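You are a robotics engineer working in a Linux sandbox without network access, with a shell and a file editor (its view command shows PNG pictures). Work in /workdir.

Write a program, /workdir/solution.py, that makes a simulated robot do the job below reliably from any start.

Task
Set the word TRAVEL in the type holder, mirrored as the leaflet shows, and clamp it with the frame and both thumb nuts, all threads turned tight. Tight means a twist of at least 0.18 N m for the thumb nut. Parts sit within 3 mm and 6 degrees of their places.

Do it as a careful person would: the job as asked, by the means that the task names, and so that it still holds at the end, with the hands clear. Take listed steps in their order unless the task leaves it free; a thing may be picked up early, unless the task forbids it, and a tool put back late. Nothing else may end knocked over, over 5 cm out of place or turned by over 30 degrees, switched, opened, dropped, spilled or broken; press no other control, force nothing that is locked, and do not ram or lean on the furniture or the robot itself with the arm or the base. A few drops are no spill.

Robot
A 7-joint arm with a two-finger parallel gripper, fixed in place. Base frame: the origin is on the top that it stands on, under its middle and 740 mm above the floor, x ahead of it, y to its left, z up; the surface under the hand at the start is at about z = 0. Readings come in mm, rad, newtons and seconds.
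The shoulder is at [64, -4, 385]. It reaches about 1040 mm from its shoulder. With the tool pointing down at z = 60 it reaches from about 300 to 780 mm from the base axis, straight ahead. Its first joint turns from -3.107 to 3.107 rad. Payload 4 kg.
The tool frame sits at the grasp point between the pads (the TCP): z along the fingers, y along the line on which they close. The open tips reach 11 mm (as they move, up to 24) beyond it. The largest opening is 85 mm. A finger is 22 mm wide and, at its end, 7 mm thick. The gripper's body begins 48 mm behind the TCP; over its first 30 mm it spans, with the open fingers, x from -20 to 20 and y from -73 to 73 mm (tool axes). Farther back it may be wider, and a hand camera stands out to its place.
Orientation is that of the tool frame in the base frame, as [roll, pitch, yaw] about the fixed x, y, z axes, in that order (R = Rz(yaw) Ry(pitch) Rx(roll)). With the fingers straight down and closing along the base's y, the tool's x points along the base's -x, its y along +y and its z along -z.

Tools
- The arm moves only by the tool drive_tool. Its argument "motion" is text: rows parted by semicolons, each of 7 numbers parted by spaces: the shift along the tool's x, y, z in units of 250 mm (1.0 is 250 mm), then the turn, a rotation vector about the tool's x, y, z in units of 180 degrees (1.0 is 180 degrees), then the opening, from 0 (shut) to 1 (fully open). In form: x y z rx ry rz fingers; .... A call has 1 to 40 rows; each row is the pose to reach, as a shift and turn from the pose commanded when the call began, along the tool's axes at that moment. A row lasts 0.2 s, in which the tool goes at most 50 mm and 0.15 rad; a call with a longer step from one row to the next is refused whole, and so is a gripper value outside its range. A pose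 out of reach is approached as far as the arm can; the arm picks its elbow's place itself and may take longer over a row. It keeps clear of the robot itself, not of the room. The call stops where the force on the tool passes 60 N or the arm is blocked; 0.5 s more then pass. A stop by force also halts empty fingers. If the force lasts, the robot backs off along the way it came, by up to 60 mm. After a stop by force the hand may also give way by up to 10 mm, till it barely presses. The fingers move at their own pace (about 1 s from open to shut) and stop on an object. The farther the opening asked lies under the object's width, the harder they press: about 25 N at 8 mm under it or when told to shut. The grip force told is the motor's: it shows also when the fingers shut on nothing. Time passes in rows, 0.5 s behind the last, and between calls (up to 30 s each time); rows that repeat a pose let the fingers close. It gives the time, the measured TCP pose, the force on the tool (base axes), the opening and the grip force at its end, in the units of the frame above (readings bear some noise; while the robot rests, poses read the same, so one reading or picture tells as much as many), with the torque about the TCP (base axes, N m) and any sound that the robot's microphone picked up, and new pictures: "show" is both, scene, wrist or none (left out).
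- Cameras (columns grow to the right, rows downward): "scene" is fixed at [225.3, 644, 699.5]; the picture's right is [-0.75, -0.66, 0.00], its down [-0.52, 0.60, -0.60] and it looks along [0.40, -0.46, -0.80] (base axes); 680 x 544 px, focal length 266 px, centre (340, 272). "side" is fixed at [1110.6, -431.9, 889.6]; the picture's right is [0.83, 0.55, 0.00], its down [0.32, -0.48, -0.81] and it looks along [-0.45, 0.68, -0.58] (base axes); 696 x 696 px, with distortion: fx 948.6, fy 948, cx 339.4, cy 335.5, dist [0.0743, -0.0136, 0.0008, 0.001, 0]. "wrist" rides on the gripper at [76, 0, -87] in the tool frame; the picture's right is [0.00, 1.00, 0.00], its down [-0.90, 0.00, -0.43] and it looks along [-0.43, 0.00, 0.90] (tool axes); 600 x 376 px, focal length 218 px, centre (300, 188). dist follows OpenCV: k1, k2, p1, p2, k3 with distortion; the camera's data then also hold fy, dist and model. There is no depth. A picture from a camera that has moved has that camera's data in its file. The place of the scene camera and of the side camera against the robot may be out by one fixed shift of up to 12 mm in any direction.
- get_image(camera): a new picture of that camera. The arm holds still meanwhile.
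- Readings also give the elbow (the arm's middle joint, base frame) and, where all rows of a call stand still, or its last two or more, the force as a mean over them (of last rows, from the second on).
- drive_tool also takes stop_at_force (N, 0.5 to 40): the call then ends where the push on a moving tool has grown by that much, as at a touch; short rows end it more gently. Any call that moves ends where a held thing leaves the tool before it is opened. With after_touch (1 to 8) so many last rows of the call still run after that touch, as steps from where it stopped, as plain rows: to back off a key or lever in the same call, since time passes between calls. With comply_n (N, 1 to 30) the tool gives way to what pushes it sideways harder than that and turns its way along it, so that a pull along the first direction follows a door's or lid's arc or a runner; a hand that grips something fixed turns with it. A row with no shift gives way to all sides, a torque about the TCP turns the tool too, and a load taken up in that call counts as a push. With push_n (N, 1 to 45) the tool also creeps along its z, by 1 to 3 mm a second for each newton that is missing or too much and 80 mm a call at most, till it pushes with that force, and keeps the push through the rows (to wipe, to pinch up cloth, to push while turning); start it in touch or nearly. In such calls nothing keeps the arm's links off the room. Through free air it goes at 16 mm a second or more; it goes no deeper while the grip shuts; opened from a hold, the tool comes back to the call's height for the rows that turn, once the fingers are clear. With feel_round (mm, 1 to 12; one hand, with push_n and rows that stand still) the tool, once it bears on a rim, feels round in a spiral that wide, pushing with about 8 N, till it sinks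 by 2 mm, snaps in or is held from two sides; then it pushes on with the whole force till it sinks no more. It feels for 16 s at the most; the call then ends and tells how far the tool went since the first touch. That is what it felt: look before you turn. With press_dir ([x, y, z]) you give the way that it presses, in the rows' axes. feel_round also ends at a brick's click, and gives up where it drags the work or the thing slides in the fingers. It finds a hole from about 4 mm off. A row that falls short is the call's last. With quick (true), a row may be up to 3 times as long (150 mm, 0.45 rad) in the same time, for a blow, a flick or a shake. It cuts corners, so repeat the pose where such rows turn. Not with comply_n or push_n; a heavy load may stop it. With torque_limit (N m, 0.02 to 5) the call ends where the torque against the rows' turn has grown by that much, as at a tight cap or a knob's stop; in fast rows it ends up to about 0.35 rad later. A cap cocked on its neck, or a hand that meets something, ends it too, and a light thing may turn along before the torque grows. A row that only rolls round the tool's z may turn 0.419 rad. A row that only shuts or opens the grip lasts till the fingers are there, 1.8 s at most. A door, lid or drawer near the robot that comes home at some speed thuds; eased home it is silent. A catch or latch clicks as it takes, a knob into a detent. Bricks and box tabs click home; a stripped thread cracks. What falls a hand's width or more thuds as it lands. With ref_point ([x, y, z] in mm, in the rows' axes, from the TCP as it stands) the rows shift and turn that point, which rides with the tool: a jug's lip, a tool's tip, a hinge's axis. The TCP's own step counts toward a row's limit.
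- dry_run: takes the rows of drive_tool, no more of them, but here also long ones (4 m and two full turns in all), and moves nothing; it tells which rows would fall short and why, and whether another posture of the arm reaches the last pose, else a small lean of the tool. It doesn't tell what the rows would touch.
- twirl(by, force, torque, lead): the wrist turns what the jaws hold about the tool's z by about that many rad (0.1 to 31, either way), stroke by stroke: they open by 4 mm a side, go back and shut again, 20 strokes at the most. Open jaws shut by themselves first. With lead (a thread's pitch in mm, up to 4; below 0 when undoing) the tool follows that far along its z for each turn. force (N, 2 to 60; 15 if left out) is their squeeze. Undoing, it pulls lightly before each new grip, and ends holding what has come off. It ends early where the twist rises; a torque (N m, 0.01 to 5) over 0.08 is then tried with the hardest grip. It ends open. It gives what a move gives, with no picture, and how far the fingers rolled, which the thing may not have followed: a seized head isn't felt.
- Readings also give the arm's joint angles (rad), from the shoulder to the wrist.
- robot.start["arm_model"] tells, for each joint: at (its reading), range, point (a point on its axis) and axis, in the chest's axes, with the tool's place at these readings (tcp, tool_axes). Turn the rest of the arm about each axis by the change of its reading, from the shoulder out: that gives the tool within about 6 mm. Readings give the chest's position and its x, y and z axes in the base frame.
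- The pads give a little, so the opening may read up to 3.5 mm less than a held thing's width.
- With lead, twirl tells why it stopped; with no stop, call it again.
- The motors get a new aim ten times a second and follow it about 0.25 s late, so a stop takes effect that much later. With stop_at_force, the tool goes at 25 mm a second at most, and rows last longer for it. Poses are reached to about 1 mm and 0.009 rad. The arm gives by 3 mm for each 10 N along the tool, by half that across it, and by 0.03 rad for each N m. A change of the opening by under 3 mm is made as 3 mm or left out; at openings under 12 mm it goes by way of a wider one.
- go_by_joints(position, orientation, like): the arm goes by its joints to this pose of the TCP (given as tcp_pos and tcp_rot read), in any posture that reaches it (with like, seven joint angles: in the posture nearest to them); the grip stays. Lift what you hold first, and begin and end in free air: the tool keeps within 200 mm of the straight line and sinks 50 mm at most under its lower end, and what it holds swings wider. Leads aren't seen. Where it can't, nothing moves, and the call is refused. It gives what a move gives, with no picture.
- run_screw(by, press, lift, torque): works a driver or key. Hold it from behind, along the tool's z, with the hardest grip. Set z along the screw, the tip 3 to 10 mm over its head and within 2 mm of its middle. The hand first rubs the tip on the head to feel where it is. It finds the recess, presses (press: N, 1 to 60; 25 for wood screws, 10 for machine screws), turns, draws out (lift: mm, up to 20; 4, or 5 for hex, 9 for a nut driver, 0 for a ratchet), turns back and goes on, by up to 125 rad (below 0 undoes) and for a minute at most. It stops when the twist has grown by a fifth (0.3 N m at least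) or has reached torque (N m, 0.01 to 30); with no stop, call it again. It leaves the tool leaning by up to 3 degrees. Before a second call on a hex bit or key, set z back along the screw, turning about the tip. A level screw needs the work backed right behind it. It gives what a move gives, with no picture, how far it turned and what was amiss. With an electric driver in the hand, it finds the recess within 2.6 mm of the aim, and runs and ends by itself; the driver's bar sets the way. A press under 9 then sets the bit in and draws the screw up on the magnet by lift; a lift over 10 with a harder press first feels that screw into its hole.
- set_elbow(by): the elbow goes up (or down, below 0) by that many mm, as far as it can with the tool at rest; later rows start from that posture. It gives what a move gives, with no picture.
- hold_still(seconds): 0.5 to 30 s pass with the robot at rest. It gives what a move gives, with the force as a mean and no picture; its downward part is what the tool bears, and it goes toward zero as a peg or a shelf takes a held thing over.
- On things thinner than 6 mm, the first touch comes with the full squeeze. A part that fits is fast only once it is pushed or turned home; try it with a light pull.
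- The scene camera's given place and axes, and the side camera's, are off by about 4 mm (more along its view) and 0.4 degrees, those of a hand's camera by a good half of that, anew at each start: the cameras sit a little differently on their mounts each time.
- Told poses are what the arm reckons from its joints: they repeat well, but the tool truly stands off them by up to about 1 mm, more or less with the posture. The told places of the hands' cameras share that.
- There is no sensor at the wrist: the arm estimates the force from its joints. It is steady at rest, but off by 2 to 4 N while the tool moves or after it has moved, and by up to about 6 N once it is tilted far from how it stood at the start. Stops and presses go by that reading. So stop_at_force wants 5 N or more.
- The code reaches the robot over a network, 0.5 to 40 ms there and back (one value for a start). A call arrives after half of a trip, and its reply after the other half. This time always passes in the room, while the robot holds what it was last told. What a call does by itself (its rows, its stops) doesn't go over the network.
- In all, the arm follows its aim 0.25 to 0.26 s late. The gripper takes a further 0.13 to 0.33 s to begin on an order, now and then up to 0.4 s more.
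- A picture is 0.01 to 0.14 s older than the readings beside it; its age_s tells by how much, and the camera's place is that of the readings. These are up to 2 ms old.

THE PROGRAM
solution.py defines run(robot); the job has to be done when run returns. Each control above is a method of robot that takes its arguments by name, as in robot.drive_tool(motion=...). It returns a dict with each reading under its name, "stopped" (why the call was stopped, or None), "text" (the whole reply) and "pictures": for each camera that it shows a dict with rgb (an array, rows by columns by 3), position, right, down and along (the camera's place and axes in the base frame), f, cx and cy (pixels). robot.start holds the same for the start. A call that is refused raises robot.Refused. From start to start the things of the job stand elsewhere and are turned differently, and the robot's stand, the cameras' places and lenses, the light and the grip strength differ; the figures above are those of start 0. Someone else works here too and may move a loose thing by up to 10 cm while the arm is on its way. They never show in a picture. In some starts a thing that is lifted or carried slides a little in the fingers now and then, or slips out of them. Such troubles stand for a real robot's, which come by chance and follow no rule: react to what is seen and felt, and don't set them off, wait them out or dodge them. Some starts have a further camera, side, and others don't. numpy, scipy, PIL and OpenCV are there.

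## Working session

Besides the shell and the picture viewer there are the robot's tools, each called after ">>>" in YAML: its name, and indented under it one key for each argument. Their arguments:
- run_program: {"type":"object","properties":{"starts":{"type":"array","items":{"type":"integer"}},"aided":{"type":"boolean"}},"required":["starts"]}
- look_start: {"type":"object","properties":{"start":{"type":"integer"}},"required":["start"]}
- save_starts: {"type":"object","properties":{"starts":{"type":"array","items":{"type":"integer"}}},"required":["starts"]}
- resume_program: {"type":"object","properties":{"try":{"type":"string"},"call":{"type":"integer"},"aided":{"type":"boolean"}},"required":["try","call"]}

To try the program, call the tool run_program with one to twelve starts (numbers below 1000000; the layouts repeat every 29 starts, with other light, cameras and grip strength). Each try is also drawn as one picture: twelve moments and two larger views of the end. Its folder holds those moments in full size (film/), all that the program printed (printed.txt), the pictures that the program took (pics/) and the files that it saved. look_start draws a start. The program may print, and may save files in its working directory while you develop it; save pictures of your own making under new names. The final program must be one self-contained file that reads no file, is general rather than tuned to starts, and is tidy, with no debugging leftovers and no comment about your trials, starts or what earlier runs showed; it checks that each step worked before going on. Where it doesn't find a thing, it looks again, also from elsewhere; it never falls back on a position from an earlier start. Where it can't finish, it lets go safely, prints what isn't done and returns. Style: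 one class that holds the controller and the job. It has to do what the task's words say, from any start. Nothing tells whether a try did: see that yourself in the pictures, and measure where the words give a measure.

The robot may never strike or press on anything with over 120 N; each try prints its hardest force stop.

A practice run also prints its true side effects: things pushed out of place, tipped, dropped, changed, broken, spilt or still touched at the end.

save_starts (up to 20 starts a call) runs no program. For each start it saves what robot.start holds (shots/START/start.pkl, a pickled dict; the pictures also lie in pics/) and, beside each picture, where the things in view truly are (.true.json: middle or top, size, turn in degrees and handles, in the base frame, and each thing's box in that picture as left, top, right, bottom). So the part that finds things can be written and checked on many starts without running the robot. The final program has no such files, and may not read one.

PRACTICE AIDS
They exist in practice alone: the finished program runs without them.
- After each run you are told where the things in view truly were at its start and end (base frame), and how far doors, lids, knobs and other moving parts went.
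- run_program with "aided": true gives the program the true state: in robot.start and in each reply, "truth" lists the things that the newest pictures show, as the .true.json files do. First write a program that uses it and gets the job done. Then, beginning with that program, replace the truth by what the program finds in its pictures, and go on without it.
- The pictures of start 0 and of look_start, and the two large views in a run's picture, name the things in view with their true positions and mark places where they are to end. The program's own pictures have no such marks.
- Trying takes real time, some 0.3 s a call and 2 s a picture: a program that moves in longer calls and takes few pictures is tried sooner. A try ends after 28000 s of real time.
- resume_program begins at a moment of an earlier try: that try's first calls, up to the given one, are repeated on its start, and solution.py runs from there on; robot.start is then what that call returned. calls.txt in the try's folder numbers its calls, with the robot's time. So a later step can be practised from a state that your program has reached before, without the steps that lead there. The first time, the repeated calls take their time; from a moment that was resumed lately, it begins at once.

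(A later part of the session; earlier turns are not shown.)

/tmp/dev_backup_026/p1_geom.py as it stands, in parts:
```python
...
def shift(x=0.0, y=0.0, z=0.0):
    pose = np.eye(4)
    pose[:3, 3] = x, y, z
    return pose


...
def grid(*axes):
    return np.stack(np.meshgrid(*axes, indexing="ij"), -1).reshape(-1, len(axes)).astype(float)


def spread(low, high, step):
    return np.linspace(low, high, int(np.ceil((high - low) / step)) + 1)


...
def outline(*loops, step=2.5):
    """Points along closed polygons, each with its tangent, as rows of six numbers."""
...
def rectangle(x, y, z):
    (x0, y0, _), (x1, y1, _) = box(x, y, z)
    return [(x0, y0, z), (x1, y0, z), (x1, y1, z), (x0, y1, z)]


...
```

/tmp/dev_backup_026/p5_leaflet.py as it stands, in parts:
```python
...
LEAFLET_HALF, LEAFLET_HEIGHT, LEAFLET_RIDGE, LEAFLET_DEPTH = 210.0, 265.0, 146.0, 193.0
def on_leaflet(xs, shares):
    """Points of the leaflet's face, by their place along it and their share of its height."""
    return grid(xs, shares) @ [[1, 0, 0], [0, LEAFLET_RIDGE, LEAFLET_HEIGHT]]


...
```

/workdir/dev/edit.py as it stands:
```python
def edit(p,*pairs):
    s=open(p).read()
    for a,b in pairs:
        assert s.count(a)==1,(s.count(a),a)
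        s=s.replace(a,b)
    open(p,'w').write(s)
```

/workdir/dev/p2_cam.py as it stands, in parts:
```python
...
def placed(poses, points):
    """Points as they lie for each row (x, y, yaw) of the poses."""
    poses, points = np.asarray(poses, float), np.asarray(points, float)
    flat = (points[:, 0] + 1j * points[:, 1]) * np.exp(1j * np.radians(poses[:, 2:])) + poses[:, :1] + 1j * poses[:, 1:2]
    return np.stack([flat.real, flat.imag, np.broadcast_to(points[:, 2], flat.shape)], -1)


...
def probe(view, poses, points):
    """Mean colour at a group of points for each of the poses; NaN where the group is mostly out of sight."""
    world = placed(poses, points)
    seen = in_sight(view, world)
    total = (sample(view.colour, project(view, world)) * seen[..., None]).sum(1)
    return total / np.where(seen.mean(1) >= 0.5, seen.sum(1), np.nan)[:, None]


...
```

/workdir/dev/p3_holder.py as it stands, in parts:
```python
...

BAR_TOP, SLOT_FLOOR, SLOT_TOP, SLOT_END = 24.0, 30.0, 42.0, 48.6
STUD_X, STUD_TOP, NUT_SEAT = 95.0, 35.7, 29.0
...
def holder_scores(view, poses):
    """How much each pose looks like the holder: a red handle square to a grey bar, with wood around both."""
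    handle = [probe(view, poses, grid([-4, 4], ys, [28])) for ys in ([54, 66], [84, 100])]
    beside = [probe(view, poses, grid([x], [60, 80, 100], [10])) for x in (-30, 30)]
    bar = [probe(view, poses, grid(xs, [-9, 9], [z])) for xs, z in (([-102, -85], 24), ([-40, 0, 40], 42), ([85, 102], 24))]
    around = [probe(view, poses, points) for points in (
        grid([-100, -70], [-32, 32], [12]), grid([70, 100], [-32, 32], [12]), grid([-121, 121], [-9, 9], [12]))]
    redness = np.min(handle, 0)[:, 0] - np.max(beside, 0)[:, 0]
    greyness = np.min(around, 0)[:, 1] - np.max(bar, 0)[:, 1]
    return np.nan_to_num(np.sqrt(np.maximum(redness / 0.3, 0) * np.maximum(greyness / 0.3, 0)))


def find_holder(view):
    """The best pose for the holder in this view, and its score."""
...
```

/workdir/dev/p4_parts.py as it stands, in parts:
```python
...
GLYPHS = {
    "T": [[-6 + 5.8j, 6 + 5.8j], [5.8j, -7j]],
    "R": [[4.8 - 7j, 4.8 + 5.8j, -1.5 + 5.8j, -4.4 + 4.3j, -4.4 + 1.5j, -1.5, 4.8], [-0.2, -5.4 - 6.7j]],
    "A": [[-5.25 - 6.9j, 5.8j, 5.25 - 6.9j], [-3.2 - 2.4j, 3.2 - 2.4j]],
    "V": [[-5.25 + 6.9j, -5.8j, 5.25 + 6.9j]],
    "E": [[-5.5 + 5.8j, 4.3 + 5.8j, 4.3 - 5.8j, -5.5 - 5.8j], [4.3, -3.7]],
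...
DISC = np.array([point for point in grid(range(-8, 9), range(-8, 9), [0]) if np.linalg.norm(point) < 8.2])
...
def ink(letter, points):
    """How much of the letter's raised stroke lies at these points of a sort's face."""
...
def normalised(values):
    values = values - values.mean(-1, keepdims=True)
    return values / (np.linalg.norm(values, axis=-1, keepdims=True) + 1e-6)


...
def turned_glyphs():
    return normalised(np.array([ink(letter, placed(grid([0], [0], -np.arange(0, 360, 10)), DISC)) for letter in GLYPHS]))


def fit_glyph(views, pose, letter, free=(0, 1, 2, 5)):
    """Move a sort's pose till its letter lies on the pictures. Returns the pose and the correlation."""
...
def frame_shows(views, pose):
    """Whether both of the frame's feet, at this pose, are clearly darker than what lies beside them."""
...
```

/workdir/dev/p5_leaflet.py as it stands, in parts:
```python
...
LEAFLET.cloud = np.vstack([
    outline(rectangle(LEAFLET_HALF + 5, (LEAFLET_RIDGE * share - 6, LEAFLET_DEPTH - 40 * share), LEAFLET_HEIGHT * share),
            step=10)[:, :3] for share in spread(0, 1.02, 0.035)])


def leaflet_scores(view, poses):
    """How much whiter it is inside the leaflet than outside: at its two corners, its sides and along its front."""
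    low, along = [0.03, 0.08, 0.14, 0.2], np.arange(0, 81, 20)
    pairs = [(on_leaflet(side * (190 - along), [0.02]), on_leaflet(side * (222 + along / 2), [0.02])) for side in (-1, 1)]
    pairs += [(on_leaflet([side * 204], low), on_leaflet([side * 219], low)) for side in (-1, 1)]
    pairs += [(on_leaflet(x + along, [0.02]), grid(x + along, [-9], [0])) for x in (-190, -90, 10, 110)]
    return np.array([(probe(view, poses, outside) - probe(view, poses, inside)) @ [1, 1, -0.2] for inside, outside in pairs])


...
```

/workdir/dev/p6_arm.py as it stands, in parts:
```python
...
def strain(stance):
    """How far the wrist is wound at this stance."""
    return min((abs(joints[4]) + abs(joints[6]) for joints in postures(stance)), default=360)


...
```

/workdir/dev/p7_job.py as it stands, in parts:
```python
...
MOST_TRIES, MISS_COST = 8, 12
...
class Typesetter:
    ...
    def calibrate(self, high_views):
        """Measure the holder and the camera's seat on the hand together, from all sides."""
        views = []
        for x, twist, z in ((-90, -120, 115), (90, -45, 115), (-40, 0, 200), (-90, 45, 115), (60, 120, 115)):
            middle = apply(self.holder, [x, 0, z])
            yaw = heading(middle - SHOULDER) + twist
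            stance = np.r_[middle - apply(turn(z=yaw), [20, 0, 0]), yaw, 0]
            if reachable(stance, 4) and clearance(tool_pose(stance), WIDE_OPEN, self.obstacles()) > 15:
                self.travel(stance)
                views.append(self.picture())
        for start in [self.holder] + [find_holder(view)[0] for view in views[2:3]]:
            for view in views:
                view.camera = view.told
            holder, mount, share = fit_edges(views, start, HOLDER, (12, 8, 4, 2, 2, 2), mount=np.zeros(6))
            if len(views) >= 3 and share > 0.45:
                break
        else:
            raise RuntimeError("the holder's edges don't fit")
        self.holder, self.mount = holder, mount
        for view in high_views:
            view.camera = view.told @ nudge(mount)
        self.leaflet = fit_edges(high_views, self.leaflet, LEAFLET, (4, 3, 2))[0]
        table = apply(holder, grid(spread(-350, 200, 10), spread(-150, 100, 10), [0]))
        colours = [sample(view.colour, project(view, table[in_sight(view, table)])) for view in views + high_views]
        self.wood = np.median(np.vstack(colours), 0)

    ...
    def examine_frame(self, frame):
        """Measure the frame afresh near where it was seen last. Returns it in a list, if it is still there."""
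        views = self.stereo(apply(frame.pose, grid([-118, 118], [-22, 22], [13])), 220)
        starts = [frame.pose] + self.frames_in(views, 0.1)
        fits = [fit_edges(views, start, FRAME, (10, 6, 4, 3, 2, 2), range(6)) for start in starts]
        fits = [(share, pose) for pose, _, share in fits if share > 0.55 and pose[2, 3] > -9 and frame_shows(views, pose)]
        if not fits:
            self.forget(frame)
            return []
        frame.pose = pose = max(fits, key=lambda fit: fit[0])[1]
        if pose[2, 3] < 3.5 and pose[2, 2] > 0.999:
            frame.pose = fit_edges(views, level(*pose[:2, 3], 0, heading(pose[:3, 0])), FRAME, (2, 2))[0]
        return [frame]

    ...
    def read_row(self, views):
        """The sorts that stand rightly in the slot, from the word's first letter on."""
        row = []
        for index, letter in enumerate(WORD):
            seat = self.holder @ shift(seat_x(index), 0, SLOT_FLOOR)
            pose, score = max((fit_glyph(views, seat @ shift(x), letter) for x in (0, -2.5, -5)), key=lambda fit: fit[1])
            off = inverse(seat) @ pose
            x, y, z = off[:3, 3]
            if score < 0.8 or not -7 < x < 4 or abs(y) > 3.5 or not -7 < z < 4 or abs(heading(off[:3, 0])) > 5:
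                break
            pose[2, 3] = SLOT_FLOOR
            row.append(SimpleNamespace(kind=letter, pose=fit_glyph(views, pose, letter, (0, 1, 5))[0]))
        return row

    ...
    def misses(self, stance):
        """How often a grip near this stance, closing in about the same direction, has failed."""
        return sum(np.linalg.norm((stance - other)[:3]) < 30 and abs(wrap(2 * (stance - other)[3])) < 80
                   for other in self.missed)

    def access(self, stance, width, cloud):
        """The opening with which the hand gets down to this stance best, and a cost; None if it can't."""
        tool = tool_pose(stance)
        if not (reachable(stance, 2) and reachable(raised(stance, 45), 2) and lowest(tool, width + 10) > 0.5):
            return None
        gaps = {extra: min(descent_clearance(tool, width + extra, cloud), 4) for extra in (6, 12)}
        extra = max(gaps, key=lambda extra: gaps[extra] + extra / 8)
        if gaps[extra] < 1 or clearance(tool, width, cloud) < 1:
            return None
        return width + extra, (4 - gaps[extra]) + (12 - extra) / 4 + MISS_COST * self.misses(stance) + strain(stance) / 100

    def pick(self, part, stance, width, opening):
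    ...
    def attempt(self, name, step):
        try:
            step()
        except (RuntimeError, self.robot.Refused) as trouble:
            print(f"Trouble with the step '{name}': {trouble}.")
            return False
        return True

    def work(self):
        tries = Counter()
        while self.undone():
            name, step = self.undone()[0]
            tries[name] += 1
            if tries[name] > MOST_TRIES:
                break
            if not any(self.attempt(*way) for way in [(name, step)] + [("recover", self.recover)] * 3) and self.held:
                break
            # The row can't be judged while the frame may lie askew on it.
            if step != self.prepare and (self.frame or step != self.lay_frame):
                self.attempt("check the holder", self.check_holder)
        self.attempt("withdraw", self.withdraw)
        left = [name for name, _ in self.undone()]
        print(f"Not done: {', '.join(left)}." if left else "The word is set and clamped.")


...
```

```bash
cd /workdir; python - <<'E'
exec(open('dev/edit.py').read())
edit('dev/p2_cam.py',
('''    flat = (points[:, 0] + 1j * points[:, 1]) * np.exp(1j * np.radians(poses[:, 2:])) + poses[:, :1] + 1j * poses[:, 1:2]
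''','''    turned = (points[:, 0] + 1j * points[:, 1]) * np.exp(1j * np.radians(poses[:, 2:]))
    flat = turned + poses[:, :1] + 1j * poses[:, 1:2]
'''))
edit('dev/p3_holder.py',
("BAR_TOP, SLOT_FLOOR, SLOT_TOP, SLOT_END = 24.0, 30.0, 42.0, 48.6","BAR_TOP, SLOT_FLOOR, SLOT_TOP = 24.0, 30.0, 42.0"),
('''    bar = [probe(view, poses, grid(xs, [-9, 9], [z])) for xs, z in (([-102, -85], 24), ([-40, 0, 40], 42), ([85, 102], 24))]
''','''    bar = [probe(view, poses, grid(xs, [-9, 9], [z]))
           for xs, z in (([-102, -85], BAR_TOP), ([-40, 0, 40], SLOT_TOP), ([85, 102], BAR_TOP))]
'''))
edit('dev/p4_parts.py',
('''    return normalised(np.array([ink(letter, placed(grid([0], [0], -np.arange(0, 360, 10)), DISC)) for letter in GLYPHS]))
''','''    """Each letter's ink on the disc, turned in steps of ten degrees."""
    discs = placed(grid([0], [0], -np.arange(0, 360, 10)), DISC)
    return normalised(np.array([ink(letter, discs) for letter in GLYPHS]))
'''))
edit('dev/p5_leaflet.py',
('''    outline(rectangle(LEAFLET_HALF + 5, (LEAFLET_RIDGE * share - 6, LEAFLET_DEPTH - 40 * share), LEAFLET_HEIGHT * share),
            step=10)[:, :3] for share in spread(0, 1.02, 0.035)])
''','''    outline(rectangle(LEAFLET_HALF + 5, (LEAFLET_RIDGE * up - 6, LEAFLET_DEPTH - 40 * up), LEAFLET_HEIGHT * up),
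            step=10)[:, :3] for up in spread(0, 1.02, 0.035)])
'''),
('''    pairs = [(on_leaflet(side * (190 - along), [0.02]), on_leaflet(side * (222 + along / 2), [0.02])) for side in (-1, 1)]
''','''    pairs = [(on_leaflet(side * (190 - along), [0.02]), on_leaflet(side * (222 + along / 2), [0.02]))
             for side in (-1, 1)]
'''),
('''    return np.array([(probe(view, poses, outside) - probe(view, poses, inside)) @ [1, 1, -0.2] for inside, outside in pairs])
''','''    return np.array([probe(view, poses, outside) - probe(view, poses, inside)
                     for inside, outside in pairs]) @ [1, 1, -0.2]
'''))
edit('dev/p7_job.py',
('''        fits = [(share, pose) for pose, _, share in fits if share > 0.55 and pose[2, 3] > -9 and frame_shows(views, pose)]
''','''        fits = [(share, pose) for pose, _, share in fits
                if share > 0.55 and pose[2, 3] > -9 and frame_shows(views, pose)]
'''),
('''            pose, score = max((fit_glyph(views, seat @ shift(x), letter) for x in (0, -2.5, -5)), key=lambda fit: fit[1])
''','''            fits = [fit_glyph(views, seat @ shift(x), letter) for x in (0, -2.5, -5)]
            pose, score = max(fits, key=lambda fit: fit[1])
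'''),
('''        return width + extra, (4 - gaps[extra]) + (12 - extra) / 4 + MISS_COST * self.misses(stance) + strain(stance) / 100
''','''        tightness = (4 - gaps[extra]) + (12 - extra) / 4
        return width + extra, tightness + MISS_COST * self.misses(stance) + strain(stance) / 100
'''),
('''        for start in [self.holder] + [find_holder(view)[0] for view in views[2:3]]:
''','''        for start in [self.holder] + [pose for pose, score in map(find_holder, views[2:3]) if score]:
'''),
('''        except (RuntimeError, self.robot.Refused) as trouble:
            print(f"Trouble''','''        except (RuntimeError, ValueError, self.robot.Refused) as trouble:
            print(f"Trouble'''),
('''            if not any(self.attempt(*way) for way in [(name, step)] + [("recover", self.recover)] * 3) and self.held:
                break
''','''            worked = self.attempt(name, step) or any(self.attempt("recover", self.recover) for _ in range(3))
            if self.held and not worked:
                break
'''),
)
E
awk 'length>120 {print FILENAME":"FNR": "$0}' dev/p[0-9]*.py; sh dev/build.sh; python dev/regress.py 030 | cut -c1-200
```

```text
030_start109 least [0.32 0.39 0.39] n>0.15 12 of 10 frames 3 [135.3  72.    0.   -2.4]
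030_start114 least [0.24 0.25 0.29] n>0.15 11 of 10 frames 9 [  83.7  -94.5    0.  -160.1]
030_start116 least [0.26 0.26 0.34] n>0.15 11 of 8 frames 7 [  69.  -114.5    0.  -178.5]
030_start120 least [0.25 0.33 0.33] n>0.15 11 of 10 frames 6 [ 105.3 -141.4    0.   170.9]
030_start121 least [0.34 0.34 0.34] n>0.15 11 of 10 frames 5 [ 101.  -110.8    0.   149.6]
030_start80 least [0.28 0.33 0.35] n>0.15 12 of 10 frames 5 [136.7  72.9   0.   -2.4]
030_start92 least [0.29 0.29 0.32] n>0.15 11 of 10 frames 6 [ 100.8 -111.7    0.   149.4]
030_start94 least [0.27 0.28 0.31] n>0.15 11 of 9 frames 5 [-169.4 -172.     0.   179.2]
```

```bash
cd /workdir && ls dev && sh dev/build.sh && wc -l solution.py && ls dev/inject.py dev/resume.txt 2>&1; cat dev/build.sh; cat dev/hooks.py; grep -n "truth" solution.py
```

```text
base.py
build.sh
drop_inject.py
e1.py
e2.py
e3.py
e4.py
e5.py
e6.py
edit.py
exp.json
exp_arm.txt
exp_nut.py
exp_refuse.txt
fitdims.py
framedata.pkl
framedata.py
frames_test.py
frametest.py
hooks.py
layouts.py
lg.sh
lib.py
mc.py
nutflip.py
old_p6.txt
old_p7.txt
old_p7b.txt
p1_geom.py
p2_cam.py
p3_holder.py
p4_parts.py
p5_leaflet.py
p6_arm.py
p7_job.py
regress.py
resume.txt
util.py
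zstat.py
1780 solution.py
ls: cannot access 'dev/inject.py': No such file or directory
dev/resume.txt
#!/bin/sh
# build.sh [final]: assemble solution.py, with the dev hooks unless "final"
cd /workdir; cat dev/p[0-9]*.py > solution.py; [ "$1" = final ] || cat dev/hooks.py >> solution.py; python -m py_compile solution.py; rm -rf __pycache__


# ================= dev hooks (not part of the final program)
import os, pickle, time, traceback, functools
np.set_printoptions(suppress=True, linewidth=200, precision=2)
LOG = open("log.txt", "w"); HELD = []; STATE = dict(n=0, pics=0, truth={})
def log(*a):
    print(*a, file=LOG, flush=True)
def brief(x, self=None):
    if isinstance(x, SimpleNamespace) and hasattr(x, "kind"):
        p = x.pose if self is None or self.holder is None else inverse(self.holder) @ x.pose
        return f"<{x.kind} {p[:3,3].round(1).tolist()} {heading(p[:3,0]):.1f}{'' if upright(x) else ' fallen'}>"
    if isinstance(x, SimpleNamespace): return "<view>"
    if isinstance(x, (list, tuple)): return "[" + ", ".join(brief(y, self) for y in x) + "]"
    if isinstance(x, np.ndarray): return str(np.round(x, 1).tolist()) if x.size < 7 else f"<{x.shape}>"
    if isinstance(x, (float, np.floating)): return f"{x:.2f}"
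    return str(x)
DEPTH = [0]
def trace(name, after=None):
    f = getattr(Typesetter, name)
    @functools.wraps(f)
    def g(self, *a, **k):
        pre = "  " * DEPTH[0]; log(f"{pre}{name} {brief(a, self)} t={self.reply['t']:.0f} call={STATE['n']} pic={STATE['pics']}"); DEPTH[0] += 1
        try:
            r = f(self, *a, **k)
        except Exception as e:
            log(f"{pre}!! {name}: {e}"); raise
        finally:
            DEPTH[0] -= 1
        if r is not None or after: log(f"{pre}-> {brief(r, self)} {after(self) if after else ''}")
        return r
    setattr(Typesetter, name, g)
def here(s):
    T = inverse(s.holder) @ s.tool
    return f"tcp(H) {T[:3,3].round(1).tolist()} F(H) {(np.array(s.reply['wrist_force']) @ s.holder[:3,:3]).round(1).tolist()} w {s.reply['gripper_width']} {(s.reply['stopped'] or '')[:40]}"
def held(s):
    g = s.held.grip; t = STATE['truth']; out = f"grip {g[:3,3].round(2).tolist()} pitch {np.degrees(np.arcsin(g[0,2])):.1f}"
    c = apply(s.tool @ g, [0, 0, {'nut': 7, 'frame': 13}.get(s.held.kind, 11.5)])
    for x in t:
        if np.linalg.norm(np.array(x['centre']) - c) < 9: out += f" truth-est(tool) {((np.array(x['centre']) - c) @ s.tool[:3,:3]).round(1).tolist()} tilt {x['tilt']}"
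    return out
for n in "locate_holder locate_leaflet examine examine_frame find pick shift_part set_down fetch set_sort lay_frame start_nut tighten_nut remove_nut remove_frame recover recognise_fallen".split(): trace(n)
trace("calibrate", lambda s: f"{stance_of(s.holder)[:3].round(1)} {heading(s.holder[:3,0]):.2f} mount {s.mount} wood {s.wood}")
trace("survey", lambda s: " ".join(brief(p, s) + (f"{p.sure:.2f}" if p.kind == 'spot' else '') for p in s.loose))
trace("check_holder", lambda s: f"row {brief(s.row, s)} frame {brief(s.frame, s)} nuts {brief(list(s.nuts.values()), s)} tight {s.tight}")
trace("feel", here); trace("release", here); trace("measure_held", held)
_pic = Typesetter.picture
def picture(self):
    v = _pic(self)
    if self.held: HELD.append(dict(pic=STATE['pics'], kind=self.held.kind, tool=v.tool, camera=v.camera, grip=self.held.grip.copy(), w=v.opening, truth=STATE['truth'])); pickle.dump(HELD, open("held.pkl", "wb"))
    return v
Typesetter.picture = picture
class Spy:
    def __init__(s, r): s.r = r; s.start = r.start; s.Refused = r.Refused
    def __getattr__(s, n):
        def f(**k):
            try: r = getattr(s.r, n)(**k)
            except s.Refused as e:
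                log('      REFUSED', n, e, JOB[0].joints.round(), np.degrees(k.get('like', [])).round(), np.round(k.get('position', []))); raise
            STATE['n'] += 1
            if n == 'go_by_joints' and abs(np.degrees(r['joint angles']) - np.degrees(k['like'])).max() > 15: log('      POSTURE', np.degrees(r['joint angles']).round(), np.degrees(k['like']).round())
            if n == 'get_image':
                STATE['pics'] += 1; t = r.get('truth') or []; STATE['truth'] = t['things'] if isinstance(t, dict) else t
            if n == 'twirl': log('      twirl', r['tcp_pos'], np.degrees(r['joint angles']).round(), r['gripper_width'], r.get('fingers rolled'), r.get('strokes'), '|', r['stopped'], '|', [l for l in r['text'].split('\n') if not l.startswith(('t:', 'tcp', 'wrist_f', 'moment', 'gripper', 'joint', 'elbow', 'chest', 'truth'))])
            elif r.get('stopped') and 'as much as was asked' not in r['stopped']: log('      STOP', r['stopped'], r.get('gripper_width'))
            if 'elbow' in r and JOB and JOB[0].leaflet is not None:
                T = shift(*r['tcp_pos']); T[:3, :3] = Rotation.from_euler('xyz', r['tcp_rot']).as_matrix()
                w = apply(T, [0, 0, -WRIST_TO_TCP]); e = np.array(r['elbow'])
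                pts = np.vstack([np.linspace(SHOULDER, e, 12), np.linspace(e, w, 12)])
                d = cKDTree(apply(JOB[0].leaflet, LEAFLET.cloud)).query(pts)[0].min()
                STATE['arm'] = min(STATE.get('arm', 999), d)
                if d < 80: log(f'      ARM-LEAFLET {d:.0f}')
            return r
        return f
JOB = []
_attempt = Typesetter.attempt
def attempt(self, name, step):
    if name not in ("check the holder", "recover", "withdraw"):
        pickle.dump({k: v for k, v in self.__dict__.items() if k not in ("robot", "reply", "open_view")}, open(f"state_{STATE['n']}.pkl", "wb"))
    return _attempt(self, name, step)
Typesetter.attempt = attempt
def run(robot):
    t0 = time.process_time()
    if robot.start['t'] > 0:
        robot.start.setdefault("pictures", {}); 
        if "wrist" not in robot.start["pictures"]: robot.start["pictures"]["wrist"] = robot.get_image(camera="wrist")["pictures"]["wrist"]
    job = Typesetter(Spy(robot)); JOB.append(job)
    if robot.start['t'] > 0:
        path = open('/workdir/dev/resume.txt').read().strip(); job.__dict__.update(pickle.load(open(path, 'rb'))); STATE['n'] = int(path.split('_')[-1][:-4])
    if os.path.exists('/workdir/dev/inject.py'): exec(open('/workdir/dev/inject.py').read(), globals())
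    try:
        job.work()
    except Exception:
        log(traceback.format_exc()); print(traceback.format_exc()[-600:])
    print(f"cpu {time.process_time() - t0:.0f} t {job.reply['t']:.0f} calls {STATE['n']} pics {STATE['pics']} arm {STATE.get('arm', 0):.0f}")
1691:LOG = open("log.txt", "w"); HELD = []; STATE = dict(n=0, pics=0, truth={})
1722:    g = s.held.grip; t = STATE['truth']; out = f"grip {g[:3,3].round(2).tolist()} pitch {np.degrees(np.arcsin(g[0,2])):.1f}"
1725:        if np.linalg.norm(np.array(x['centre']) - c) < 9: out += f" truth-est(tool) {((np.array(x['centre']) - c) @ s.tool[:3,:3]).round(1).tolist()} tilt {x['tilt']}"
1735:    if self.held: HELD.append(dict(pic=STATE['pics'], kind=self.held.kind, tool=v.tool, camera=v.camera, grip=self.held.grip.copy(), w=v.opening, truth=STATE['truth'])); pickle.dump(HELD, open("held.pkl", "wb"))
1748:                STATE['pics'] += 1; t = r.get('truth') or []; STATE['truth'] = t['things'] if isinstance(t, dict) else t
1749:            if n == 'twirl': log('      twirl', r['tcp_pos'], np.degrees(r['joint angles']).round(), r['gripper_width'], r.get('fingers rolled'), r.get('strokes'), '|', r['stopped'], '|', [l for l in r['text'].split('\n') if not l.startswith(('t:', 'tcp', 'wrist_f', 'moment', 'gripper', 'joint', 'elbow', 'chest', 'truth'))])
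```

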